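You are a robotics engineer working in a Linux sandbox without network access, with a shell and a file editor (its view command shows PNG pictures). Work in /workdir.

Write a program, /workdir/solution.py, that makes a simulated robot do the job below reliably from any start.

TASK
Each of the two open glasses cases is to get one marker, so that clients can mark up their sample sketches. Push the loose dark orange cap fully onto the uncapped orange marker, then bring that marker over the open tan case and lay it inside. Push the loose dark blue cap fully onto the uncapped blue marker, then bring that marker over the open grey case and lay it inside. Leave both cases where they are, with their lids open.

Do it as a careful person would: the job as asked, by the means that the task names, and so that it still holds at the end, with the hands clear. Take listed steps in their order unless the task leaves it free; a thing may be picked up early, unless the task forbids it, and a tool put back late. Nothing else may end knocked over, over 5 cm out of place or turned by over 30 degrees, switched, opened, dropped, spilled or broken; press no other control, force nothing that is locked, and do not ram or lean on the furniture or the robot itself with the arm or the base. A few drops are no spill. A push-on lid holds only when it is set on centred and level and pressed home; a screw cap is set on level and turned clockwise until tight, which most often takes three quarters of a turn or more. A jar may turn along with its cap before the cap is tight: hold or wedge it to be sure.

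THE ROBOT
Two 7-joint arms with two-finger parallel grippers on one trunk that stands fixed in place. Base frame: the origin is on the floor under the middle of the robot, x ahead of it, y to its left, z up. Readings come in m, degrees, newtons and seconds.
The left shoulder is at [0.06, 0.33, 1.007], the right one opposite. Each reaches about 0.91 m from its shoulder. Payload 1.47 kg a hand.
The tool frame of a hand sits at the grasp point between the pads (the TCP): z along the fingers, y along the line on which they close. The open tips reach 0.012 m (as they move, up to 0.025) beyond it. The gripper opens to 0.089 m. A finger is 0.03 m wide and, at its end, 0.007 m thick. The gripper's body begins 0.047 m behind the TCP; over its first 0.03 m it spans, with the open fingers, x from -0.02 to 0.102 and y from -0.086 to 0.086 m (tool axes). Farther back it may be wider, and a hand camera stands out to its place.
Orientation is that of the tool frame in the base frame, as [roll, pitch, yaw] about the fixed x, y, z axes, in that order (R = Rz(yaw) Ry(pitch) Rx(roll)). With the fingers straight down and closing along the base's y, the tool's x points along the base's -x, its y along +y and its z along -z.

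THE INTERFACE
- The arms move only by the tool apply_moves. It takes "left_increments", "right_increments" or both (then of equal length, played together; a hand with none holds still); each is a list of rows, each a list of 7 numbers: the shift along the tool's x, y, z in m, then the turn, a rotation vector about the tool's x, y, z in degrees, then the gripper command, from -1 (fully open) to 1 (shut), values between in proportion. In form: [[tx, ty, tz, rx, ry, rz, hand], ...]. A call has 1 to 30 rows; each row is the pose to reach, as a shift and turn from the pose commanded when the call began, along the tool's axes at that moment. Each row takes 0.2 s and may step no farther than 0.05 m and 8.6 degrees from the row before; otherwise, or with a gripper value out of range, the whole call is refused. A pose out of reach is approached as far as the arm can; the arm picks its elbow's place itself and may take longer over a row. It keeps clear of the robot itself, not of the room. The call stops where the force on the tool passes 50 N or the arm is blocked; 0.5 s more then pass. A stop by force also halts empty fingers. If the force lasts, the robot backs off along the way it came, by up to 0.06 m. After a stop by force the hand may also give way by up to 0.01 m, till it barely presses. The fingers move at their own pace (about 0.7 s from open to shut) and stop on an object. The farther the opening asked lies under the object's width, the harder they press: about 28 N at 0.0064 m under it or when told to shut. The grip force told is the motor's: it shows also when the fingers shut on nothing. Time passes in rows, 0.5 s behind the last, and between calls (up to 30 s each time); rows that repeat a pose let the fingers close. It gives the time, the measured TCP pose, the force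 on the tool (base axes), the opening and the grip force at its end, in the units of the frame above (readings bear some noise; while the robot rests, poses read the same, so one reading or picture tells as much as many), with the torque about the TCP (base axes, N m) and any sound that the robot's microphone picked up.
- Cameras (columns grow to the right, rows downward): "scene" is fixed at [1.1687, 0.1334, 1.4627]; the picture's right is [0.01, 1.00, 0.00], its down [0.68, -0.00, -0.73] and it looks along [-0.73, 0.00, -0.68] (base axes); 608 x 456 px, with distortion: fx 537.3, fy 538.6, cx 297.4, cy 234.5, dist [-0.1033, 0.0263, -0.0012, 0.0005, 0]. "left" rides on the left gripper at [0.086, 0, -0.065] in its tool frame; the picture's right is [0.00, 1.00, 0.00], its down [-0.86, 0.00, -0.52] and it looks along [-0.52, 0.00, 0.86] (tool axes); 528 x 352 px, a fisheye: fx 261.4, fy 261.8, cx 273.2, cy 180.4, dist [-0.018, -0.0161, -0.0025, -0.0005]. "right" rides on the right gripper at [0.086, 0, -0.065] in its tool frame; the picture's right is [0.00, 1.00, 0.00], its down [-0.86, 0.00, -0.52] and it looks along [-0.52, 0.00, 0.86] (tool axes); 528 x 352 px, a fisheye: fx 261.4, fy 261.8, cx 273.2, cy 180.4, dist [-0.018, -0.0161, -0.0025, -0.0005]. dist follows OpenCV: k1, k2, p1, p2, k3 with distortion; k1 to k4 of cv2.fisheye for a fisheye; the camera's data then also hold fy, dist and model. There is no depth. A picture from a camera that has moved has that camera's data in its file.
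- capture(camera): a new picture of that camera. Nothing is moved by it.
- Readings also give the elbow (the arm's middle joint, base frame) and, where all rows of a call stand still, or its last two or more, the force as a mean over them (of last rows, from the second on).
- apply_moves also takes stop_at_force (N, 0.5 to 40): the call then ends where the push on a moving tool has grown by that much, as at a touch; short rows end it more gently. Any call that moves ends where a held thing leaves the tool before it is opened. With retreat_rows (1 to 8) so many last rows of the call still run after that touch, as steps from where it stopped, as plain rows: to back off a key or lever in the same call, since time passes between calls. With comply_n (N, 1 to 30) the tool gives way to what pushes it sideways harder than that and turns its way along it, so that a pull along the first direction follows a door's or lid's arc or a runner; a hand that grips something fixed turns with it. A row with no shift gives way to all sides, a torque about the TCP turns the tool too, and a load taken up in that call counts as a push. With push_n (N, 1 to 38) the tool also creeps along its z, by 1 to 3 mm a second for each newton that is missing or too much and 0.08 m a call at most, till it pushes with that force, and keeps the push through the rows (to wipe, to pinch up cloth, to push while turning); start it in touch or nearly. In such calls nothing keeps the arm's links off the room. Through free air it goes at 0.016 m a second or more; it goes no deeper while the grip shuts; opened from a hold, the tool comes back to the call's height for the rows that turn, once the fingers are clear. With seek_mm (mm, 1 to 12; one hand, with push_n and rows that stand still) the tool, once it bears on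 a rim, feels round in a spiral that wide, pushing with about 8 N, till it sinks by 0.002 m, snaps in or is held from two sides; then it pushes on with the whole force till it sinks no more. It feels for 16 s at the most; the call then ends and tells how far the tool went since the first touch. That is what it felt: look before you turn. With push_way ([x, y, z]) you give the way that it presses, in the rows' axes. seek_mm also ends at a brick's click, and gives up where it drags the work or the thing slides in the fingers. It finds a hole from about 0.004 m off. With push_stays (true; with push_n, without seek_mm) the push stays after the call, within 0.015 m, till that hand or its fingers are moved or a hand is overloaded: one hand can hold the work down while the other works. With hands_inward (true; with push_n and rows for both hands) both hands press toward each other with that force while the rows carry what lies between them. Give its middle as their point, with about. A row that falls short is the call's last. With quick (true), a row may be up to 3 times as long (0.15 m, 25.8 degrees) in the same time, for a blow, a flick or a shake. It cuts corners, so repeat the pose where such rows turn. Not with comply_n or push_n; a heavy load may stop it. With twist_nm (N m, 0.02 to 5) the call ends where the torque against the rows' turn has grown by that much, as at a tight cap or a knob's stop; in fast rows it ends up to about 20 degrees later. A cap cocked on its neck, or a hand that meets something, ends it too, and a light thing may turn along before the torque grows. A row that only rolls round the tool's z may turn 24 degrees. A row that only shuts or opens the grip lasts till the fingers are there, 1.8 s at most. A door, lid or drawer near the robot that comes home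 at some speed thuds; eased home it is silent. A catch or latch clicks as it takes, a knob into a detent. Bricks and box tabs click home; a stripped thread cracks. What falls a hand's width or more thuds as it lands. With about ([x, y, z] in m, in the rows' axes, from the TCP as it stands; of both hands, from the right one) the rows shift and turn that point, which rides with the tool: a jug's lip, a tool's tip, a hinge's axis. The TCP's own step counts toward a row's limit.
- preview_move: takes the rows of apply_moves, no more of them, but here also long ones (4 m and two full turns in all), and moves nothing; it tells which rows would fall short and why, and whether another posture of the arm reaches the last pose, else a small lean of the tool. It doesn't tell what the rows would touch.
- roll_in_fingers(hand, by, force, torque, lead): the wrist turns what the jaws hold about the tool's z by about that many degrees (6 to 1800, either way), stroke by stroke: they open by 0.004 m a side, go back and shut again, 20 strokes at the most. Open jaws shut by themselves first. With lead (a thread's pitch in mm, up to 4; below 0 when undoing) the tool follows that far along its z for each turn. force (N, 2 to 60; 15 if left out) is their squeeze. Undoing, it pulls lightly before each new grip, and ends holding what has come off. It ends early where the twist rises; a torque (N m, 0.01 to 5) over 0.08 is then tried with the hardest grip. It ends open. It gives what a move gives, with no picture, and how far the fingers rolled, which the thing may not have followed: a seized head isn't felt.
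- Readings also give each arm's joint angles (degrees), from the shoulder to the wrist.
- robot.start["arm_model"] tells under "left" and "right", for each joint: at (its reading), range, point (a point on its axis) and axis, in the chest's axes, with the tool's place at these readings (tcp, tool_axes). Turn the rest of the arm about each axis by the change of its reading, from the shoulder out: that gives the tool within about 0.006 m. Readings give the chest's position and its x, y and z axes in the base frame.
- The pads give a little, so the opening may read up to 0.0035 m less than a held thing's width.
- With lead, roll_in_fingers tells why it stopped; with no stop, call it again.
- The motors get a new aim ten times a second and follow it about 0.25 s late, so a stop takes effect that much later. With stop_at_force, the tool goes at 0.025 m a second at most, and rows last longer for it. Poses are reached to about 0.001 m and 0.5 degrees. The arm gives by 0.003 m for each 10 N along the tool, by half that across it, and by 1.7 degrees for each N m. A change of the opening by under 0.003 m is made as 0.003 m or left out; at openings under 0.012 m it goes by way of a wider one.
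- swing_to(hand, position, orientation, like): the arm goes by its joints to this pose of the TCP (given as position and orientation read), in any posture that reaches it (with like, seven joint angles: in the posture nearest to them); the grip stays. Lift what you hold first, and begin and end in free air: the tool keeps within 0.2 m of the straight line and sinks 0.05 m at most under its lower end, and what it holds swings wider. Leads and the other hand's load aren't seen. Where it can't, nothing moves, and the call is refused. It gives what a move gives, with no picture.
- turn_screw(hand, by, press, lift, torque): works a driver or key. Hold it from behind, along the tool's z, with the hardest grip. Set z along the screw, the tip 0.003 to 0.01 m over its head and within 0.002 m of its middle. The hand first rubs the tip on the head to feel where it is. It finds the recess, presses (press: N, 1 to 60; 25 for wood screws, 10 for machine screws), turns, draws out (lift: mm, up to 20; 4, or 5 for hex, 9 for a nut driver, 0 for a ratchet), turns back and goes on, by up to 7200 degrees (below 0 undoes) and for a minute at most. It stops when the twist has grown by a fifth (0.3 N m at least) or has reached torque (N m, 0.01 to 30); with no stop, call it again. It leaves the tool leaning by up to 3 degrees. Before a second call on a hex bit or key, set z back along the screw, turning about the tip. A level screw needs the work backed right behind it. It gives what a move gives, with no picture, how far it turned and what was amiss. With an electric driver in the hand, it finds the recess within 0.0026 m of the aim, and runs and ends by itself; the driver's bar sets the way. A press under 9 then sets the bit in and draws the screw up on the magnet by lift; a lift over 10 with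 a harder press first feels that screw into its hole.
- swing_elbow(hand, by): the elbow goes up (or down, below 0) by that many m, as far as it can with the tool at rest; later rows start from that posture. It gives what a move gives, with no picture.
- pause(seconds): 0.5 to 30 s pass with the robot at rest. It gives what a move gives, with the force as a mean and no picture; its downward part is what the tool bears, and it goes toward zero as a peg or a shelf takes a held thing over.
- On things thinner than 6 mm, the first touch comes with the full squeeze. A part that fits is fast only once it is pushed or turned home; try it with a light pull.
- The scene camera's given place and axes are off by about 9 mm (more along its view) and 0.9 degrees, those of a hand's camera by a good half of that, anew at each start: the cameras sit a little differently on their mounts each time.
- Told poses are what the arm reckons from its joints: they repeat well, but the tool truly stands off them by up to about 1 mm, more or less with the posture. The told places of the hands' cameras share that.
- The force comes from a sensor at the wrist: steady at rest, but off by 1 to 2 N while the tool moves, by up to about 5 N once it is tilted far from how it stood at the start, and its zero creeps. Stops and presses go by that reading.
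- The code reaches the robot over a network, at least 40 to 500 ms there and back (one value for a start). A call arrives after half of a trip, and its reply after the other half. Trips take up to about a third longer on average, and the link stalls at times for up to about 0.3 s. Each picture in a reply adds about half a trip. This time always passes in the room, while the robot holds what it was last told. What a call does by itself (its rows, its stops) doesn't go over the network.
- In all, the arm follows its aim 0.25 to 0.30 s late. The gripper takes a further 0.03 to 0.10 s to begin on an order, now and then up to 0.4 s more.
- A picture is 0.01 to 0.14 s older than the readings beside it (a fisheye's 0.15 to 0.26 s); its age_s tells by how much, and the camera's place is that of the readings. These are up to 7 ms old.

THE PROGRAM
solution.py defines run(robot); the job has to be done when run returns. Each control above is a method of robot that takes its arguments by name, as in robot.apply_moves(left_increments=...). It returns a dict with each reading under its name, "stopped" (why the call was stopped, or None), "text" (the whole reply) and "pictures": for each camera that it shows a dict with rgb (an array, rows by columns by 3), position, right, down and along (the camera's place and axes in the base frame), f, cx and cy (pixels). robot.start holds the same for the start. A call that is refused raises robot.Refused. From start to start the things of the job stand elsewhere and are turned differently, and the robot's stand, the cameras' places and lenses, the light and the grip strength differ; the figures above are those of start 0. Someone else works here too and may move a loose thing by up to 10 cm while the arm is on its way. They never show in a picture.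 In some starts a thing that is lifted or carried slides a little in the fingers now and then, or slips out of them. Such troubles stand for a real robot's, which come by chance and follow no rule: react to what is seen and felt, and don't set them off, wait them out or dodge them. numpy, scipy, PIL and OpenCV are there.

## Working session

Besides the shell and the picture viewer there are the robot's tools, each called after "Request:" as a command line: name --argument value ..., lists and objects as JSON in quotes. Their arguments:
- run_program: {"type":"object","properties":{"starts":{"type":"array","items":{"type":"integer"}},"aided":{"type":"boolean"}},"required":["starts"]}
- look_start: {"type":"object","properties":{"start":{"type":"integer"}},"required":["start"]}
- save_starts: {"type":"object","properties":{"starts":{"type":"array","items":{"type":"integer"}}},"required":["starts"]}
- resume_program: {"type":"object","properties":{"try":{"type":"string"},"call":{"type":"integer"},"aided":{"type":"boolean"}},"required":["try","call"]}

Start 0 reads:
clock: 0.0
left_position: [0.4017, 0.23, 1.0351]
left_orientation: [180.0, 0.0, -180.0]
left_wrist_force: [0.0, 0.0, 0.0]
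left_ft_torque: [0.0, 0.0, 0.0]
left_width: 0.0887
left_gripper_force: 0.1
left_joint angles: [36.7, -25.2, -16.8, 128.9, -7.3, 75.5, -156.8]
left_elbow: [0.0061, 0.39, 1.2939]
right_position: [0.3731, -0.1183, 1.074]
right_orientation: [180.0, 0.0, 180.0]
right_wrist_force: [0.0, 0.0, 0.0]
right_ft_torque: [0.0, 0.0, 0.0]
right_width: 0.0887
right_gripper_force: 0.0
right_joint angles: [61.9, -21.5, -22.7, 118.8, -8.2, 81.2, -138.1]
right_elbow: [0.049, -0.394, 1.2972]
chest position: [0.0, 0.0001, 1.0069]
chest axes: [[1.0, -0.0002, 0.0], [0.0002, 1.0, 0.0], [0.0, 0.0, 1.0]]
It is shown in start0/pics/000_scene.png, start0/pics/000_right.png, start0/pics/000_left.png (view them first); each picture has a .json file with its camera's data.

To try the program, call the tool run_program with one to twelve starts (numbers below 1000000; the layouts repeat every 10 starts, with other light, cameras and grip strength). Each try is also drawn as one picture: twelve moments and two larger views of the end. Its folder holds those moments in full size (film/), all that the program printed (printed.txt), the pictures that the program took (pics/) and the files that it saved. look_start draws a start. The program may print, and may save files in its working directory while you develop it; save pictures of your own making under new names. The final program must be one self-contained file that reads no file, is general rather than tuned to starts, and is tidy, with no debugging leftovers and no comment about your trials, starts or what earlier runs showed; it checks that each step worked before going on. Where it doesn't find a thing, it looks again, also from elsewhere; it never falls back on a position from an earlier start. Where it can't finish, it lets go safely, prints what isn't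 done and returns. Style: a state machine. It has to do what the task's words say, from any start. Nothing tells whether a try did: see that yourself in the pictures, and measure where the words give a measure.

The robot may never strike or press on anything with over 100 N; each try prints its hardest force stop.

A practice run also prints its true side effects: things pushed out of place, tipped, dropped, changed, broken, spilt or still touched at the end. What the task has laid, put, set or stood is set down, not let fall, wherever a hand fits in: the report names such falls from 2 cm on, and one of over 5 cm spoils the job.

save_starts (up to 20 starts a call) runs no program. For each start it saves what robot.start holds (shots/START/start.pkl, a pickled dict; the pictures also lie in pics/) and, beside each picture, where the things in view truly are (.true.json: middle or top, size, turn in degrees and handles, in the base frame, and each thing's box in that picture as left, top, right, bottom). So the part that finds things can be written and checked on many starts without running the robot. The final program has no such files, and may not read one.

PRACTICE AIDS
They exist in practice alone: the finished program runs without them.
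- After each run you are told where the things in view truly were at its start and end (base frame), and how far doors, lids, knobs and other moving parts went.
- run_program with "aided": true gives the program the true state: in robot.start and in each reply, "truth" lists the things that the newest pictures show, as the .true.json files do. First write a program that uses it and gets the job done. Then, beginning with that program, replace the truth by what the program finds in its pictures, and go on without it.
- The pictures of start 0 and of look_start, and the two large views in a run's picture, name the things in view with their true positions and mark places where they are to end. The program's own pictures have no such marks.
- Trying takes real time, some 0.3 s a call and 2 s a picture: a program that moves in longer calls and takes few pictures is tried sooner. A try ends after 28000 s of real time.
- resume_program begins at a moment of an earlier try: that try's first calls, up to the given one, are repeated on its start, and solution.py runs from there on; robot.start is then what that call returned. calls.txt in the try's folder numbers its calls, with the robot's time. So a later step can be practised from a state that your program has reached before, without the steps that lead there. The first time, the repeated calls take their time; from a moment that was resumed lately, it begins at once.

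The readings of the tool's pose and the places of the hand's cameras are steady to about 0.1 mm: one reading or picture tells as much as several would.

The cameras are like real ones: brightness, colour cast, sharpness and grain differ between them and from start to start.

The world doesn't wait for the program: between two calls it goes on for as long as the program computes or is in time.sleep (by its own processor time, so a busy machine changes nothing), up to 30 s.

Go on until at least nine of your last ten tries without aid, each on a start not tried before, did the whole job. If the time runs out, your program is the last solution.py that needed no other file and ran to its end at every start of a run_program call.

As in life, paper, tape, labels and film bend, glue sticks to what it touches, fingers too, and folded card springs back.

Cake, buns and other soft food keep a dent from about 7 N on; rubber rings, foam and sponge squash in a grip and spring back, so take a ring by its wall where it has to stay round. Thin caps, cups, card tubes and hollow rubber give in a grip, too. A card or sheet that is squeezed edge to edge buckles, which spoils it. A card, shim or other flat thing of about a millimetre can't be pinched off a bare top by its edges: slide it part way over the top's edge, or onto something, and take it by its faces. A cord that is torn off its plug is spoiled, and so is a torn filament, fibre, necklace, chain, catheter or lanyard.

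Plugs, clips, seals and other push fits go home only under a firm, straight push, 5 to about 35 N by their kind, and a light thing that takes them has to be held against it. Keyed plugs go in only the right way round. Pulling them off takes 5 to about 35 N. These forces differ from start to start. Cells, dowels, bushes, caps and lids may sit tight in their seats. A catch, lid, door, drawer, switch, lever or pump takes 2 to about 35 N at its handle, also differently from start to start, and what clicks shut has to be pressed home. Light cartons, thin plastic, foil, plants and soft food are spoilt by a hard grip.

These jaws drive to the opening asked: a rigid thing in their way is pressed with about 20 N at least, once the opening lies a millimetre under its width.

```bash
cd /workdir; ls -laR . | head -60; cat start0/pics/*.json; nproc; python3 -c "import cv2, numpy, scipy; print(cv2.__version__, numpy.__version__, scipy.__version__)"
```

```text
.:
total 16
drwxr-xr-x  4 agent agent 4096 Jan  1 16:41 .
drwxr-xr-x 22 root  root  4096 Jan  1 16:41 ..
drwxr-xr-x  2 agent agent 4096 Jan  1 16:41 pics
drwxr-xr-x  3 agent agent 4096 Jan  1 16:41 start0

./pics:
total 8
drwxr-xr-x 2 agent agent 4096 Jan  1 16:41 .
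drwxr-xr-x 4 agent agent 4096 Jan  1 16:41 ..

./start0:
total 12
drwxr-xr-x 3 agent agent 4096 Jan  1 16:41 .
drwxr-xr-x 4 agent agent 4096 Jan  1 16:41 ..
drwxr-xr-x 2 agent agent 4096 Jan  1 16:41 pics

./start0/pics:
total 876
drwxr-xr-x 2 agent agent   4096 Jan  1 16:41 .
drwxr-xr-x 3 agent agent   4096 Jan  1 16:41 ..
-rw-r--r-- 1 agent agent    270 Jan  1  1970 000_left.json
-rw-r--r-- 1 agent agent 246614 Jan  1  1970 000_left.png
-rw-r--r-- 1 agent agent    275 Jan  1  1970 000_right.json
-rw-r--r-- 1 agent agent 263021 Jan  1  1970 000_right.png
-rw-r--r-- 1 agent agent    273 Jan  1  1970 000_scene.json
-rw-r--r-- 1 agent agent 358167 Jan  1  1970 000_scene.png
{"position": [0.3151, 0.2306, 1.0994], "right": [0.0009, 1.0, -0.0015], "down": [0.8554, -0.0, 0.518], "along": [0.518, -0.0018, -0.8554], "f": 261.4, "cx": 273.2, "cy": 180.4, "fy": 261.8, "dist": [-0.018, -0.0161, -0.0025, -0.0005], "model": "fisheye", "age_s": 0.207}{"position": [0.2874, -0.1188, 1.1386], "right": [0.0007, 1.0, -0.0019], "down": [0.8557, 0.0003, 0.5174], "along": [0.5174, -0.0019, -0.8557], "f": 261.4, "cx": 273.2, "cy": 180.4, "fy": 261.8, "dist": [-0.018, -0.0161, -0.0025, -0.0005], "model": "fisheye", "age_s": 0.217}{"position": [1.1687, 0.1334, 1.4627], "right": [0.0057, 1.0, 0.0], "down": [0.6844, -0.0039, -0.7291], "along": [-0.7291, 0.0042, -0.6844], "f": 537.3, "cx": 297.4, "cy": 234.5, "fy": 538.6, "dist": [-0.1033, 0.0263, -0.0012, 0.0005, 0], "model": "radial", "age_s": 0.112}2
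4.12.0 2.3.5 1.16.1
```

View /workdir/start0/pics/000_scene.png

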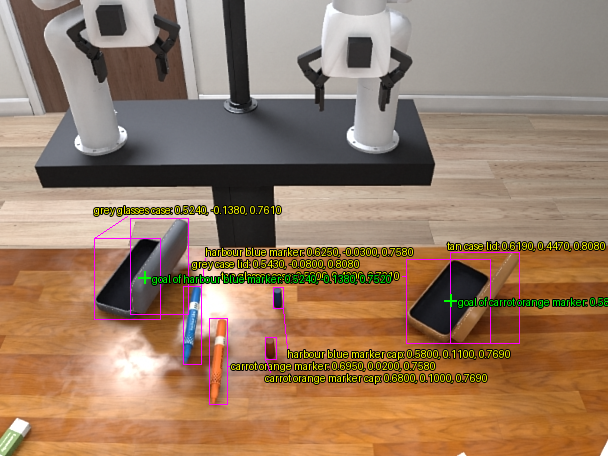

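View /workdir/start0/pics/000_right.png

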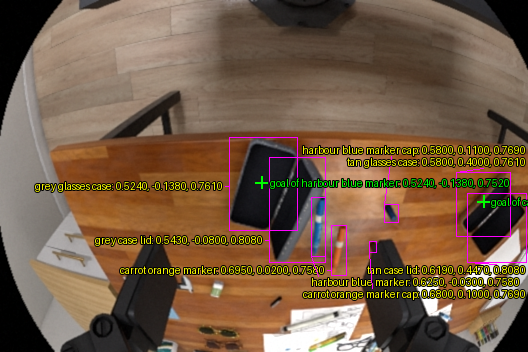

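View /workdir/start0/pics/000_left.png

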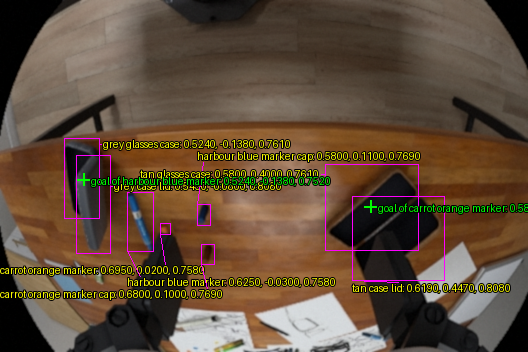

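Request:
save_starts --starts '[0,1,2,3,4,5,6,7,8,9,10,11,12,13,14,15,16,17,18,19]'

```text
shots/0: start.pkl, pics/000_scene.true.json, pics/000_right.true.json, pics/000_left.true.json
shots/1: start.pkl, pics/000_scene.true.json, pics/000_right.true.json, pics/000_left.true.json
shots/2: start.pkl, pics/000_scene.true.json, pics/000_right.true.json, pics/000_left.true.json
shots/3: start.pkl, pics/000_scene.true.json, pics/000_right.true.json, pics/000_left.true.json
shots/4: start.pkl, pics/000_scene.true.json, pics/000_right.true.json, pics/000_left.true.json
shots/5: start.pkl, pics/000_scene.true.json, pics/000_right.true.json, pics/000_left.true.json
shots/6: start.pkl, pics/000_scene.true.json, pics/000_right.true.json, pics/000_left.true.json
shots/7: start.pkl, pics/000_scene.true.json, pics/000_right.true.json, pics/000_left.true.json
shots/8: start.pkl, pics/000_scene.true.json, pics/000_right.true.json, pics/000_left.true.json
shots/9: start.pkl, pics/000_scene.true.json, pics/000_right.true.json, pics/000_left.true.json
shots/10: start.pkl, pics/000_scene.true.json, pics/000_right.true.json, pics/000_left.true.json
shots/11: start.pkl, pics/000_scene.true.json, pics/000_right.true.json, pics/000_left.true.json
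shots/12: start.pkl, pics/000_scene.true.json, pics/000_right.true.json, pics/000_left.true.json
shots/13: start.pkl, pics/000_scene.true.json, pics/000_right.true.json, pics/000_left.true.json
shots/14: start.pkl, pics/000_scene.true.json, pics/000_right.true.json, pics/000_left.true.json
shots/15: start.pkl, pics/000_scene.true.json, pics/000_right.true.json, pics/000_left.true.json
shots/16: start.pkl, pics/000_scene.true.json, pics/000_right.true.json, pics/000_left.true.json
shots/17: start.pkl, pics/000_scene.true.json, pics/000_right.true.json, pics/000_left.true.json
shots/18: start.pkl, pics/000_scene.true.json, pics/000_right.true.json, pics/000_left.true.json
shots/19: start.pkl, pics/000_scene.true.json, pics/000_right.true.json, pics/000_left.true.json
```

```bash
cd /workdir; ls -R shots/0; cat shots/0/pics/000_scene.true.json; echo; python3 -c "
import pickle
d=pickle.load(open('shots/0/start.pkl','rb'))
for k,v in d.items():
    if k=='pictures':
        for c,p in v.items(): print(c,{a:(b.shape if a=='rgb' else b) for a,b in p.items()})
    else: print(k,repr(v))
"
```

```text
shots/0:
pics
start.pkl

shots/0/pics:
000_left.json
000_left.png
000_left.true.json
000_right.json
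000_right.png
000_right.true.json
000_scene.json
000_scene.png
000_scene.true.json
{"time_s": 0.0, "things": [{"name": "carrot orange marker", "centre": [0.695, 0.02, 0.758], "size": [0.015, 0.015, 0.15], "yaw": -90.0, "tilt": 90, "foot_top_z": [0.75, 0.765], "box": [209, 318, 227, 404]}, {"name": "tan case", "top": [0.58, 0.4, 0.752], "size": [0.16, 0.07], "yaw": -40.0}, {"name": "harbour blue marker", "centre": [0.625, -0.03, 0.758], "size": [0.015, 0.015, 0.15], "yaw": -90.0, "tilt": 90, "foot_top_z": [0.75, 0.765], "box": [183, 286, 201, 364]}, {"name": "grey case", "top": [0.524, -0.138, 0.752], "size": [0.16, 0.07], "yaw": -18.0}, {"name": "grey case lid", "centre": [0.543, -0.08, 0.808], "handles": [[0.541, -0.085, 0.848]], "moves": "turns", "axis": [-0.95, 0.31, 0.0], "pivot": [0.536, -0.101, 0.772], "now": 100.0, "shut_open": [0.0, 100.0], "box": [130, 218, 188, 314]}, {"name": "harbour blue marker cap", "centre": [0.58, 0.11, 0.769], "size": [0.015, 0.015, 0.039], "yaw": -90.0, "tilt": 0, "foot_top_z": [0.75, 0.789], "box": [273, 287, 283, 308]}, {"name": "grey glasses case", "centre": [0.524, -0.138, 0.761], "size": [0.167, 0.077, 0.022], "yaw": -18.0, "tilt": 0, "foot_top_z": [0.75, 0.772], "box": [94, 238, 160, 319]}, {"name": "tan glasses case", "centre": [0.58, 0.4, 0.761], "size": [0.167, 0.077, 0.022], "yaw": -40.0, "tilt": 0, "foot_top_z": [0.75, 0.772], "box": [406, 259, 490, 343]}, {"name": "tan case lid", "centre": [0.619, 0.447, 0.808], "handles": [[0.616, 0.443, 0.848]], "moves": "turns", "axis": [-0.77, 0.64, 0.0], "pivot": [0.605, 0.43, 0.772], "now": 100.0, "shut_open": [0.0, 100.0], "box": [450, 252, 519, 343]}, {"name": "carrot orange marker cap", "centre": [0.68, 0.1, 0.769], "size": [0.015, 0.015, 0.039], "yaw": -90.0, "tilt": 0, "foot_top_z":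 [0.75, 0.789], "box": [265, 337, 276, 359]}]}
stopped None
text 'clock: 0.0\nleft_position: [0.4017, 0.23, 1.0351]\nleft_orientation: [180.0, 0.0, -180.0]\nleft_wrist_force: [0.0, 0.0, 0.0]\nleft_ft_torque: [0.0, 0.0, 0.0]\nleft_width: 0.0887\nleft_gripper_force: 0.1\nleft_joint angles: [36.7, -25.2, -16.8, 128.9, -7.3, 75.5, -156.8]\nleft_elbow: [0.0061, 0.39, 1.2939]\nright_position: [0.3731, -0.1183, 1.074]\nright_orientation: [180.0, 0.0, 180.0]\nright_wrist_force: [0.0, 0.0, 0.0]\nright_ft_torque: [0.0, 0.0, 0.0]\nright_width: 0.0887\nright_gripper_force: 0.0\nright_joint angles: [61.9, -21.5, -22.7, 118.8, -8.2, 81.2, -138.1]\nright_elbow: [0.049, -0.394, 1.2972]\nchest position: [0.0, 0.0001, 1.0069]\nchest axes: [[1.0, -0.0002, 0.0], [0.0002, 1.0, 0.0], [0.0, 0.0, 1.0]]'
clock 0.0
left_position [0.4017, 0.23, 1.0351]
left_orientation [180.0, 0.0, -180.0]
left_wrist_force [0.0, 0.0, 0.0]
left_ft_torque [0.0, 0.0, 0.0]
left_width 0.0887
left_gripper_force 0.1
left_joint angles [36.7, -25.2, -16.8, 128.9, -7.3, 75.5, -156.8]
left_elbow [0.0061, 0.39, 1.2939]
right_position [0.3731, -0.1183, 1.074]
right_orientation [180.0, 0.0, 180.0]
right_wrist_force [0.0, 0.0, 0.0]
right_ft_torque [0.0, 0.0, 0.0]
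right_width 0.0887
right_gripper_force 0.0
right_joint angles [61.9, -21.5, -22.7, 118.8, -8.2, 81.2, -138.1]
right_elbow [0.049, -0.394, 1.2972]
chest position [0.0, 0.0001, 1.0069]
chest axes [[1.0, -0.0002, 0.0], [0.0002, 1.0, 0.0], [0.0, 0.0, 1.0]]
scene {'position': array([1.1687, 0.1334, 1.4627]), 'right': array([0.0057, 1.    , 0.    ]), 'down': array([ 0.6844, -0.0039, -0.7291]), 'along': array([-0.7291,  0.0042, -0.6844]), 'f': 537.3, 'cx': 297.4, 'cy': 234.5, 'fy': 538.6, 'dist': array([-0.1033,  0.0263, -0.0012,  0.0005,  0.    ]), 'model': 'radial', 'age_s': 0.112, 'rgb': (456, 608, 3)}
right {'position': array([ 0.2874, -0.1188,  1.1386]), 'right': array([ 7.0e-04,  1.0e+00, -1.9e-03]), 'down': array([8.557e-01, 3.000e-04, 5.174e-01]), 'along': array([ 0.5174, -0.0019, -0.8557]), 'f': 261.4, 'cx': 273.2, 'cy': 180.4, 'fy': 261.8, 'dist': array([-0.018 , -0.0161, -0.0025, -0.0005]), 'model': 'fisheye', 'age_s': 0.217, 'rgb': (352, 528, 3)}
left {'position': array([0.3151, 0.2306, 1.0994]), 'right': array([ 9.0e-04,  1.0e+00, -1.5e-03]), 'down': array([ 0.8554, -0.    ,  0.518 ]), 'along': array([ 0.518 , -0.0018, -0.8554]), 'f': 261.4, 'cx': 273.2, 'cy': 180.4, 'fy': 261.8, 'dist': array([-0.018 , -0.0161, -0.0025, -0.0005]), 'model': 'fisheye', 'age_s': 0.207, 'rgb': (352, 528, 3)}
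arm_model {'left': {'at': [36.74, -25.18, -16.85, 128.87, -7.33, 75.46, -156.76], 'range': [[-175.0, 175.0], [-116.0, 118.0], [-175.0, 175.0], [-3.0, 181.0], [-175.0, 175.0], [-95.0, 178.0], [-175.0, 175.0]], 'point': [[0.06, 0.33, 0.0], [0.06, 0.33, 0.0], [-0.0399, 0.4046, 0.2652], [0.0056, 0.3896, 0.2865], [0.3319, 0.2601, 0.275], [0.3319, 0.2601, 0.275], [0.4017, 0.2301, 0.1781]], 'axis': [[0.0, 0.0, -1.0], [0.5982, 0.8014, 0.0], [0.341, -0.2545, -0.905], [0.3623, 0.9239, -0.1233], [-0.8894, 0.3822, 0.2508], [0.3949, 0.9187, 0.0002], [-0.0003, -0.0001, 1.0]], 'slides': [False, False, False, False, False, False, False], 'tcp': [0.4018, 0.2301, 0.0283], 'tool_axes': [[-1.0, 0.0003, -0.0003], [0.0003, 1.0, 0.0001], [0.0003, 0.0001, -1.0]]}, 'right': {'at': [61.91, -21.49, -22.73, 118.83, -8.22, 81.24, -138.11], 'range': [[-175.0, 175.0], [-116.0, 118.0], [-175.0, 175.0], [-3.0, 181.0], [-175.0, 175.0], [-95.0, 178.0], [-175.0, 175.0]], 'point': [[0.06, -0.33, 0.0], [0.06, -0.33, 0.0], [0.0095, -0.4247, 0.2726], [0.0486, -0.3945, 0.2904], [0.3167, -0.1689, 0.3138], [0.3167, -0.1689, 0.3138], [0.3732, -0.1182, 0.2168]], 'axis': [[0.0, 0.0, 1.0], [-0.8822, 0.4708, 0.0], [-0.1724, -0.3231, 0.9305], [-0.6444, 0.7514, 0.1415], [0.7358, 0.6598, -0.1528], [-0.6676, 0.7445, 0.0002], [-0.0006, -0.0003, -1.0]], 'slides': [False, False, False, False, False, False, False], 'tcp': [0.3732, -0.1183, 0.067], 'tool_axes': [[-1.0, 0.0002, 0.0006], [0.0002, 1.0, -0.0003], [-0.0006, -0.0003, -1.0]]}}
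```

```bash
cd /workdir; mkdir -p dev; cat > dev/tab.py <<'E'
import json,pickle,sys
for s in range(20):
    t=json.load(open(f'shots/{s}/pics/000_scene.true.json'))['things']
    d=pickle.load(open(f'shots/{s}/start.pkl','rb'))
    print('---',s,d['left_position'],d['right_position'],d['chest position'],d['pictures']['scene']['position'])
    for x in sorted(t,key=lambda x:x['name']):
        print('   ',x['name'],x.get('centre',x.get('top')),x.get('size'),x.get('yaw'),x.get('tilt'),x.get('pivot'),x.get('now'))
E
python3 dev/tab.py | head -150
python3 -c "
import cv2,numpy as np
ims=[cv2.imread(f'shots/{s}/pics/000_scene.png') for s in range(12)]
for k in range(2):
  cv2.imwrite(f'dev/m{k}.png',np.vstack([np.hstack(ims[6*k+3*i:6*k+3*i+3]) for i in range(2)]))
"
```

```text
--- 0 [0.4017, 0.23, 1.0351] [0.3731, -0.1183, 1.074] [0.0, 0.0001, 1.0069] [1.1687 0.1334 1.4627]
    carrot orange marker [0.695, 0.02, 0.758] [0.015, 0.015, 0.15] -90.0 90 None None
    carrot orange marker cap [0.68, 0.1, 0.769] [0.015, 0.015, 0.039] -90.0 0 None None
    grey case [0.524, -0.138, 0.752] [0.16, 0.07] -18.0 None None None
    grey case lid [0.543, -0.08, 0.808] None None None [0.536, -0.101, 0.772] 100.0
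    grey glasses case [0.524, -0.138, 0.761] [0.167, 0.077, 0.022] -18.0 0 None None
    harbour blue marker [0.625, -0.03, 0.758] [0.015, 0.015, 0.15] -90.0 90 None None
    harbour blue marker cap [0.58, 0.11, 0.769] [0.015, 0.015, 0.039] -90.0 0 None None
    tan case [0.58, 0.4, 0.752] [0.16, 0.07] -40.0 None None None
    tan case lid [0.619, 0.447, 0.808] None None None [0.605, 0.43, 0.772] 100.0
    tan glasses case [0.58, 0.4, 0.761] [0.167, 0.077, 0.022] -40.0 0 None None
--- 1 [0.4728, 0.3075, 1.0163] [0.4335, -0.162, 1.0141] [0.0001, 0.0, 1.0071] [ 0.762  -0.4386  1.5397]
    carrot orange marker [0.695, 0.02, 0.758] [0.015, 0.015, 0.15] -90.0 90 None None
    carrot orange marker cap [0.68, 0.1, 0.769] [0.015, 0.015, 0.039] -90.0 0 None None
    grey case [0.643, -0.177, 0.752] [0.16, 0.07] -23.0 None None None
    grey case lid [0.667, -0.121, 0.808] None None None [0.658, -0.141, 0.772] 100.0
    grey glasses case [0.643, -0.177, 0.761] [0.167, 0.077, 0.022] -23.0 0 None None
    harbour blue marker [0.625, -0.03, 0.758] [0.015, 0.015, 0.15] -90.0 90 None None
    harbour blue marker cap [0.58, 0.11, 0.769] [0.015, 0.015, 0.039] -90.0 0 None None
    tan case [0.593, 0.279, 0.752] [0.16, 0.07] 72.0 None None None
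    tan case lid [0.535, 0.297, 0.808] None None None [0.555, 0.291, 0.772] 100.0
    tan glasses case [0.593, 0.279, 0.761] [0.167, 0.077, 0.022] 72.0 0 None None
--- 2 [0.5633, 0.2093, 0.9718] [0.5444, -0.1631, 0.971] [-0.0, -0.0001, 1.0071] [0.6348 0.7857 1.3241]
    black felt pen cap [0.886, -0.162, 0.757] [0.012, 0.013, 0.047] -120.0 90 None None
    caliper slide [0.827, -0.417, 0.753] None None None None 0.0
    carrot orange marker [0.695, -0.03, 0.758] [0.015, 0.015, 0.15] -90.0 90 None None
    carrot orange marker cap [0.68, 0.05, 0.769] [0.015, 0.015, 0.039] -90.0 0 None None
    eraser [0.83, -0.31, 0.756] [0.06, 0.023, 0.013] -20.0 0 None None
    grey case [0.669, -0.182, 0.752] [0.16, 0.07] -20.0 None None None
    grey case lid [0.689, -0.125, 0.808] None None None [0.682, -0.145, 0.772] 100.0
    grey glasses case [0.669, -0.182, 0.761] [0.167, 0.077, 0.022] -20.0 0 None None
    harbour blue marker [0.625, -0.08, 0.758] [0.015, 0.015, 0.15] -90.0 90 None None
    harbour blue marker cap [0.58, 0.06, 0.769] [0.015, 0.015, 0.039] -90.0 0 None None
    tan case [0.492, 0.247, 0.752] [0.16, 0.07] -62.0 None None None
    tan case lid [0.546, 0.276, 0.808] None None None [0.527, 0.265, 0.772] 100.0
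    tan glasses case [0.492, 0.247, 0.761] [0.167, 0.077, 0.022] -62.0 0 None None
--- 3 [0.5172, 0.1773, 0.9763] [0.423, -0.1881, 1.0354] [0.0, 0.0, 1.0071] [1.0852 0.2588 1.4386]
    carrot orange marker [0.695, -0.03, 0.758] [0.015, 0.015, 0.15] -90.0 90 None None
    carrot orange marker cap [0.68, 0.05, 0.769] [0.015, 0.015, 0.039] -90.0 0 None None
    grey case [0.615, -0.241, 0.752] [0.16, 0.07] -156.0 None None None
    grey case lid [0.64, -0.297, 0.808] None None None [0.631, -0.277, 0.772] 100.0
    grey glasses case [0.615, -0.241, 0.761] [0.167, 0.077, 0.022] -156.0 0 None None
    harbour blue marker [0.625, -0.08, 0.758] [0.015, 0.015, 0.15] -90.0 90 None None
    harbour blue marker cap [0.58, 0.06, 0.769] [0.015, 0.015, 0.039] -90.0 0 None None
    tan case [0.688, 0.165, 0.752] [0.16, 0.07] 80.0 None None None
    tan case lid [0.628, 0.175, 0.808] None None None [0.649, 0.172, 0.772] 100.0
    tan glasses case [0.688, 0.165, 0.761] [0.167, 0.077, 0.022] 80.0 0 None None
--- 4 [0.4154, 0.2044, 1.0719] [0.4254, -0.1833, 1.0204] [-0.0001, -0.0, 1.0071] [0.9604 0.6137 1.3019]
    carrot orange marker [0.695, -0.03, 0.758] [0.015, 0.015, 0.15] -90.0 90 None None
    carrot orange marker cap [0.68, 0.05, 0.769] [0.015, 0.015, 0.039] -90.0 0 None None
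    grey case [0.54, -0.221, 0.752] [0.16, 0.07] -90.0 None None None
    grey case lid [0.601, -0.221, 0.808] None None None [0.579, -0.221, 0.772] 100.0
    grey glasses case [0.54, -0.221, 0.761] [0.167, 0.077, 0.022] -90.0 0 None None
    harbour blue marker [0.625, -0.08, 0.758] [0.015, 0.015, 0.15] -90.0 90 None None
    harbour blue marker cap [0.58, 0.06, 0.769] [0.015, 0.015, 0.039] -90.0 0 None None
    tan case [0.577, 0.305, 0.752] [0.16, 0.07] 152.0 None None None
    tan case lid [0.548, 0.251, 0.808] None None None [0.559, 0.27, 0.772] 100.0
    tan glasses case [0.577, 0.305, 0.761] [0.167, 0.077, 0.022] 152.0 0 None None
--- 5 [0.426, 0.1806, 1.018] [0.4273, -0.1783, 1.025] [0.0002, 0.0001, 1.0069] [ 0.8675 -0.2738  1.5428]
    carrot orange marker [0.645, -0.03, 0.758] [0.015, 0.015, 0.15] -90.0 90 None None
    carrot orange marker cap [0.63, 0.05, 0.769] [0.015, 0.015, 0.039] -90.0 0 None None
    grey case [0.501, -0.255, 0.752] [0.16, 0.07] -2.0 None None None
    grey case lid [0.503, -0.194, 0.808] None None None [0.502, -0.216, 0.772] 100.0
    grey glasses case [0.501, -0.255, 0.761] [0.167, 0.077, 0.022] -2.0 0 None None
    harbour blue marker [0.575, -0.08, 0.758] [0.015, 0.015, 0.15] -90.0 90 None None
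    harbour blue marker cap [0.53, 0.06, 0.769] [0.015, 0.015, 0.039] -90.0 0 None None
    tan case [0.557, 0.189, 0.752] [0.16, 0.07] 12.0 None None None
    tan case lid [0.544, 0.249, 0.808] None None None [0.549, 0.227, 0.772] 100.0
    tan glasses case [0.557, 0.189, 0.761] [0.167, 0.077, 0.022] 12.0 0 None None
--- 6 [0.4093, 0.2168, 1.0547] [0.4465, -0.1221, 1.0462] [0.0, -0.0001, 1.0073] [ 0.8947 -0.5416  1.3182]
    carrot orange marker [0.695, 0.02, 0.758] [0.015, 0.015, 0.15] -90.0 90 None None
    carrot orange marker cap [0.68, 0.1, 0.769] [0.015, 0.015, 0.039] -90.0 0 None None
    grey case [0.604, -0.196, 0.752] [0.16, 0.07] 3.0 None None None
    grey case lid [0.601, -0.135, 0.808] None None None [0.602, -0.157, 0.772] 100.0
    grey glasses case [0.604, -0.196, 0.761] [0.167, 0.077, 0.022] 3.0 0 None None
    harbour blue marker [0.625, -0.03, 0.758] [0.015, 0.015, 0.15] -90.0 90 None None
    harbour blue marker cap [0.58, 0.11, 0.769] [0.015, 0.015, 0.039] -90.0 0 None None
    tan case [0.523, 0.247, 0.752] [0.16, 0.07] 16.0 None None None
    tan case lid [0.506, 0.306, 0.808] None None None [0.512, 0.285, 0.772] 100.0
    tan glasses case [0.523, 0.247, 0.761] [0.167, 0.077, 0.022] 16.0 0 None None
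--- 7 [0.4189, 0.1979, 1.0195] [0.4167, -0.2016, 1.0289] [0.0001, 0.0001, 1.0071] [0.6152 0.3991 1.5396]
    carrot orange marker [0.645, 0.02, 0.758] [0.015, 0.015, 0.15] -90.0 90 None None
    carrot orange marker cap [0.63, 0.1, 0.769] [0.015, 0.015, 0.039] -90.0 0 None None
    grey case [0.497, -0.247, 0.752] [0.16, 0.07] -120.0 None None None
    grey case lid [0.55, -0.277, 0.808] None None None [0.531, -0.267, 0.772] 100.0
    grey glasses case [0.497, -0.247, 0.761] [0.167, 0.077, 0.022] -120.0 0 None None
    harbour blue marker [0.575, -0.03, 0.758] [0.015, 0.015, 0.15] -90.0 90 None None
    harbour blue marker cap [0.53, 0.11, 0.769] [0.015, 0.015, 0.039] -90.0 0 None None
    tan case [0.642, 0.174, 0.752] [0.16, 0.07] -11.0 None None None
    tan case lid [0.654, 0.234, 0.808] None None None [0.65, 0.213, 0.772] 100.0
    tan glasses case [0.642, 0.174, 0.761] [0.167, 0.077, 0.022] -11.0 0 None None
--- 8 [0.548, 0.2102, 0.981] [0.4096, -0.2143, 1.0393] [-0.0, -0.0, 1.007] [ 1.1312 -0.4621  1.7503]
    black felt pen [0.931, 0.184, 0.755] [0.01, 0.01, 0.135] -49.0 90 None None
    carrot orange marker [0.595, -0.03, 0.758] [0.015, 0.015, 0.15] -90.0 90 None None
    carrot orange marker cap [0.58, 0.05, 0.769] [0.015, 0.015, 0.039] -90.0 0 None None
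    eraser [0.73, -0.31, 0.756] [0.06, 0.023, 0.013] -20.0 0 None None
    grey case [0.421, -0.281, 0.752] [0.16, 0.07] -102.0 None None None
    grey case lid [0.481, -0.293, 0.808] None None None [0.46, -0.289, 0.772] 100.0
    grey glasses case [0.421, -0.281, 0.761] [0.167, 0.077, 0.022] -102.0 0 None None
    harbour blue marker [0.525, -0.08, 0.758] [0.015, 0.015, 0.15] -90.0 90 None None
    harbour blue marker cap [0.48, 0.06, 0.769] [0.015, 0.015, 0.039] -90.0 0 None None
    sunglasses sketch [0.918, 0.286, 0.75] None None None None None
    tan case [0.423, 0.247, 0.752] [0.16, 0.07] 53.0 None None None
    tan case lid [0.374, 0.283, 0.808] None None None [0.391, 0.271, 0.772] 100.0
    tan glasses case [0.423, 0.247, 0.761] [0.167, 0.077, 0.022] 53.0 0 None None
--- 9 [0.4287, 0.1737, 1.0263] [0.5967, -0.2585, 0.9687] [0.0, 0.0001, 1.0069] [ 1.2118 -0.0477  1.4411]
    black felt pen cap [0.836, -0.162, 0.757] [0.012, 0.013, 0.047] -120.0 90 None None
    caliper [0.774, -0.484, 0.752] [0.212, 0.074, 0.005] -90.0 0 None None
    caliper slide [0.777, -0.417, 0.753] None None None None 0.0
    carrot orange marker [0.645, -0.03, 0.758] [0.015, 0.015, 0.15] -90.0 90 None None
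    carrot orange marker cap [0.63, 0.05, 0.769] [0.015, 0.015, 0.039] -90.0 0 None None
    eraser [0.78, -0.31, 0.756] [0.06, 0.023, 0.013] -20.0 0 None None
    grey case [0.615, -0.292, 0.752] [0.16, 0.07] -174.0 None None None
    grey case lid [0.622, -0.353, 0.808] None None None [0.619, -0.331, 0.772] 100.0
    grey glasses case [0.615, -0.292, 0.761] [0.167, 0.077, 0.022] -174.0 0 None None
    harbour blue marker [0.575, -0.08, 0.758] [0.015, 0.015, 0.15] -90.0 90 None None
    harbour blue marker cap [0.53, 0.06, 0.769] [0.015, 0.015, 0.039] -90.0 0 None None
    tan case [0.643, 0.296, 0.752] [0.16, 0.07] 100.0 None None None
    tan case lid [0.583, 0.285, 0.808] None None None [0.604, 0.289, 0.772] 100.0
    tan glasses case [0.643, 0.296, 0.761] [0.167, 0.077, 0.022] 100.0 0 None None
--- 10 [0.3806, 0.2634, 1.0748] [0.4427, -0.135, 1.0508] [-0.0, -0.0, 1.007] [ 0.7722 -0.4076  1.5106]
    carrot orange marker [0.695, 0.02, 0.758] [0.015, 0.015, 0.15] -90.0 90 None None
    carrot orange marker cap [0.68, 0.1, 0.769] [0.015, 0.015, 0.039] -90.0 0 None None
    grey case [0.524, -0.138, 0.752] [0.16, 0.07] -18.0 None None None
    grey case lid [0.543, -0.08, 0.808] None None None [0.536, -0.1, 0.772] 100.0
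    grey glasses case [0.524, -0.138, 0.761] [0.167, 0.077, 0.022] -18.0 0 None None
    harbour blue marker [0.625, -0.03, 0.758] [0.015, 0.015, 0.15] -90.0 90 None None
    harbour blue marker cap [0.58, 0.11, 0.769] [0.015, 0.015, 0.039] -90.0 0 None None
    tan case [0.58, 0.4, 0.752] [0.16, 0.07] -40.0 None None None
    tan case lid [0.619, 0.447, 0.808] None None None [0.605, 0.43, 0.772] 100.0
    tan glasses case [0.58, 0.4, 0.761] [0.167, 0.077, 0.022] -40.0 0 None None
--- 11 [0.4258, 0.181, 1.0525] [0.4408, -0.1414, 0.9972] [0.0001, 0.0001, 1.0068] [1.0922 0.2928 1.5011]
    carrot orange marker [0.695, 0.02, 0.758] [0.015, 0.015, 0.15] -90.0 90 None None
    carrot orange marker cap [0.68, 0.1, 0.769] [0.015, 0.015, 0.039] -90.0 0 None None
    grey case [0.643, -0.177, 0.752] [0.16, 0.07] -23.0 None None None
    grey case lid [0.667, -0.121, 0.808] None None None [0.658, -0.141, 0.772] 100.0
    grey glasses case [0.643, -0.177, 0.761] [0.167, 0.077, 0.022] -23.0 0 None None
    harbour blue marker [0.625, -0.03, 0.758] [0.015, 0.015, 0.15] -90.0 90 None None
    harbour blue marker cap [0.58, 0.11, 0.769] [0.015, 0.015, 0.039] -90.0 0 None None
    tan case [0.593, 0.279, 0.752] [0.16, 0.07] 72.0 None None None
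    tan case lid [0.535, 0.297, 0.808] None None None [0.555, 0.291, 0.772] 100.0
    tan glasses case [0.593, 0.279, 0.761] [0.167, 0.077, 0.022] 72.0 0 None None
--- 12 [0.4281, 0.1755, 1.0229] [0.4428, -0.1341, 1.0271] [-0.0001, 0.0, 1.007] [ 0.7755 -0.6902  1.8309]
    carrot orange marker [0.695, -0.03, 0.758] [0.015, 0.015, 0.15] -90.0 90 None None
    carrot orange marker cap [0.68, 0.05, 0.769] [0.015, 0.015, 0.039] -90.0 0 None None
    grey case [0.669, -0.182, 0.752] [0.16, 0.07] -19.0 None None None
    grey case lid [0.689, -0.124, 0.808] None None None [0.682, -0.145, 0.772] 100.0
    grey glasses case [0.669, -0.182, 0.761] [0.167, 0.077, 0.022] -19.0 0 None None
    harbour blue marker [0.625, -0.08, 0.758] [0.015, 0.015, 0.15] -90.0 90 None None
    harbour blue marker cap [0.58, 0.06, 0.769] [0.015, 0.015, 0.039] -90.0 0 None NoneException ignored on flushing sys.stdout:
BrokenPipeError: [Errno 32] Broken pipe
```

View /workdir/dev/m0.png

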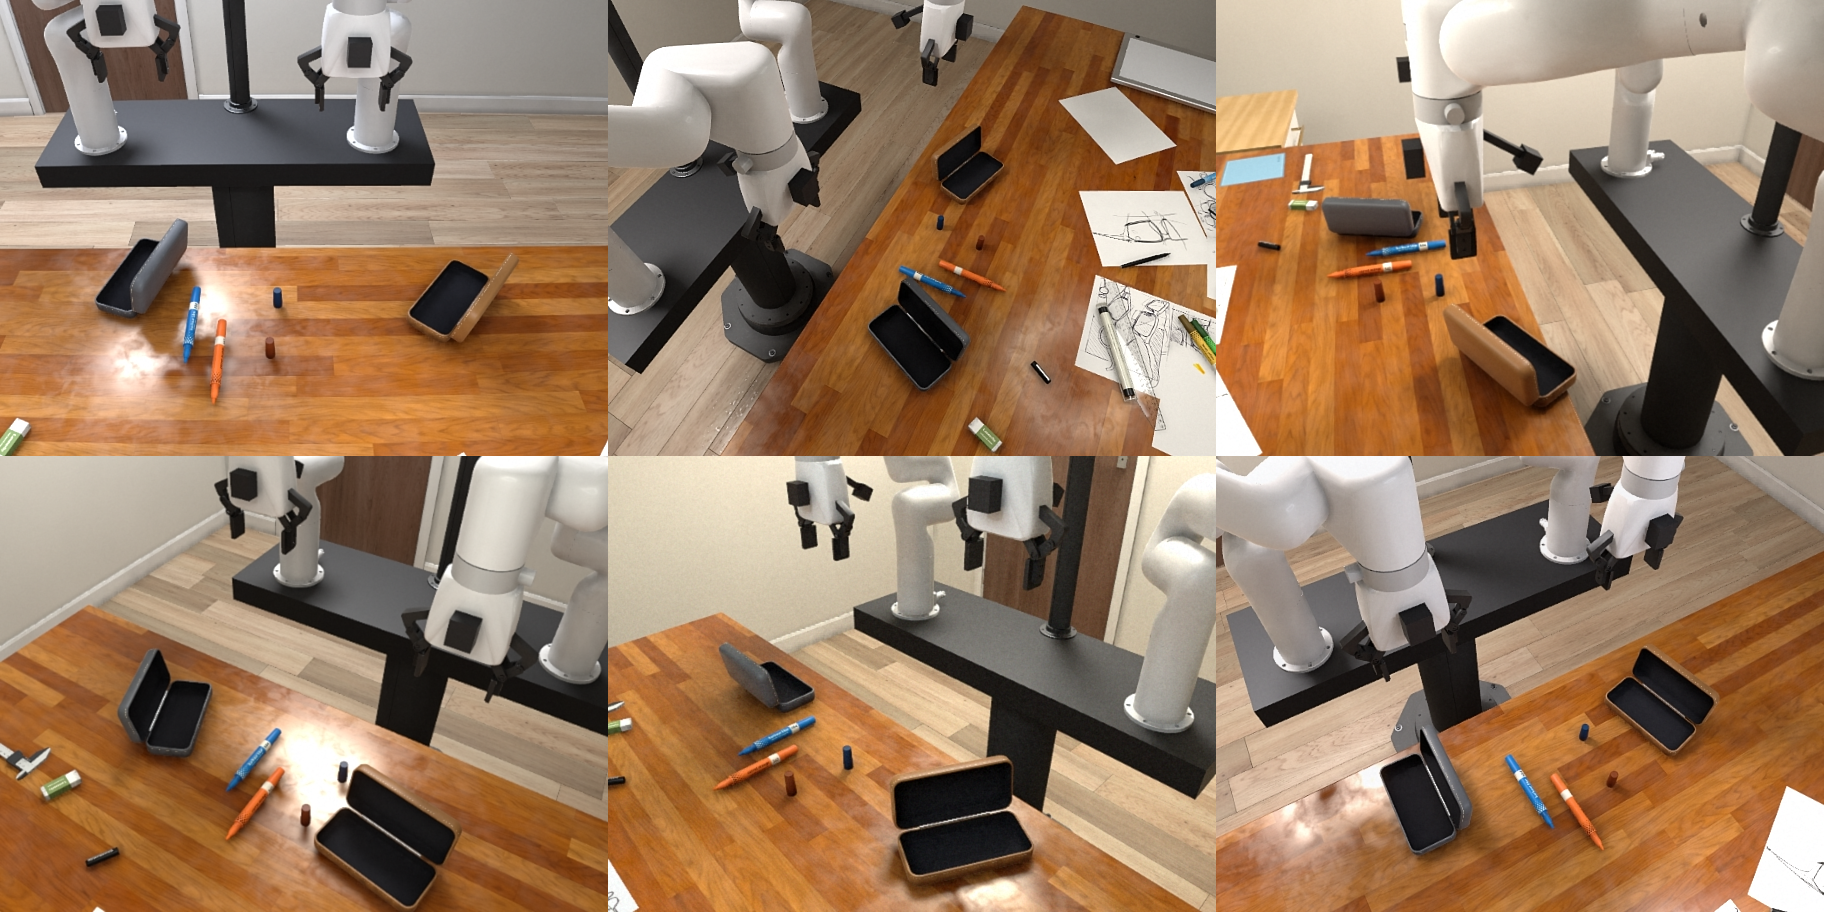

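View /workdir/dev/m1.png

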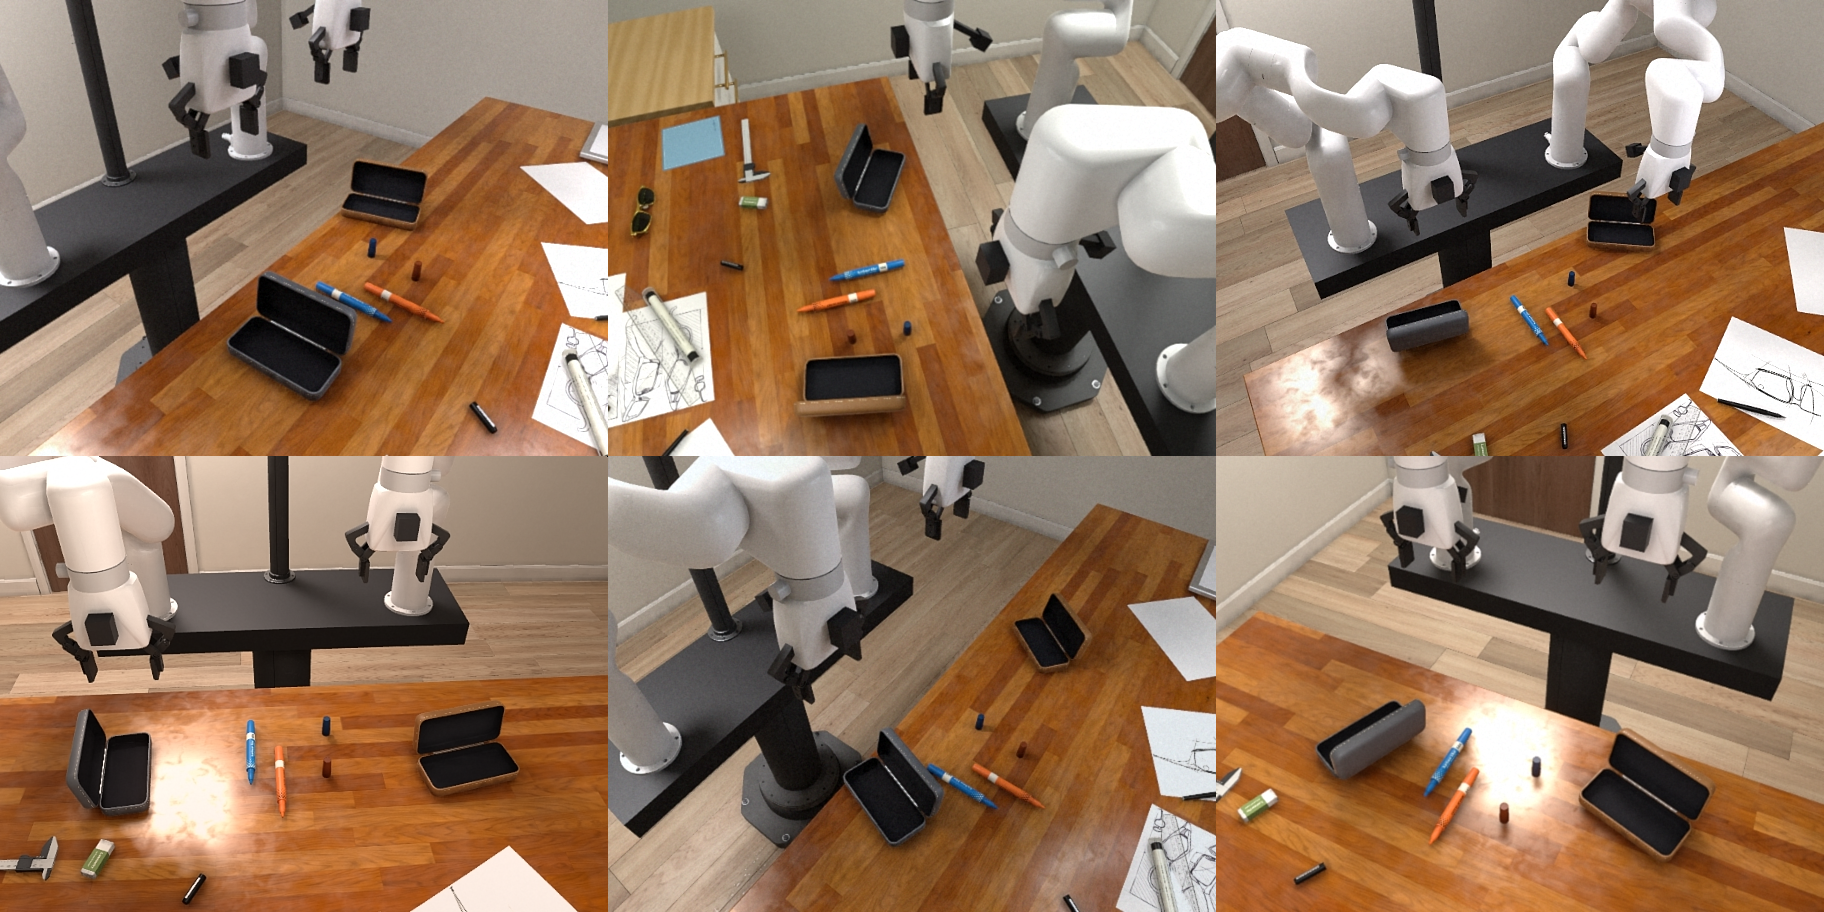

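```bash
cd /workdir; python3 -c "
import cv2,numpy as np,json
out=[]
for s in [0,2,4,7,9,6]:
  im=cv2.imread(f'shots/{s}/pics/000_scene.png')
  t=json.load(open(f'shots/{s}/pics/000_scene.true.json'))['things']
  b=np.array([x['box'] for x in t if 'marker' in x['name']])
  cx=(b[:,0].min()+b[:,2].max())//2; cy=(b[:,1].min()+b[:,3].max())//2
  c=im[cy-65:cy+65,cx-80:cx+80]
  out.append(cv2.resize(c,None,fx=4,fy=4,interpolation=cv2.INTER_CUBIC))
cv2.imwrite('dev/z.png',np.vstack([np.hstack(out[:3]),np.hstack(out[3:])]))
ims=[cv2.imread(f'shots/{s}/pics/000_{c}.png') for s in [2,9,5] for c in ['right','left']]
cv2.imwrite('dev/h.png',np.vstack([np.hstack(ims[2*i:2*i+2]) for i in range(3)]))
"
```

```text
(no output)
```

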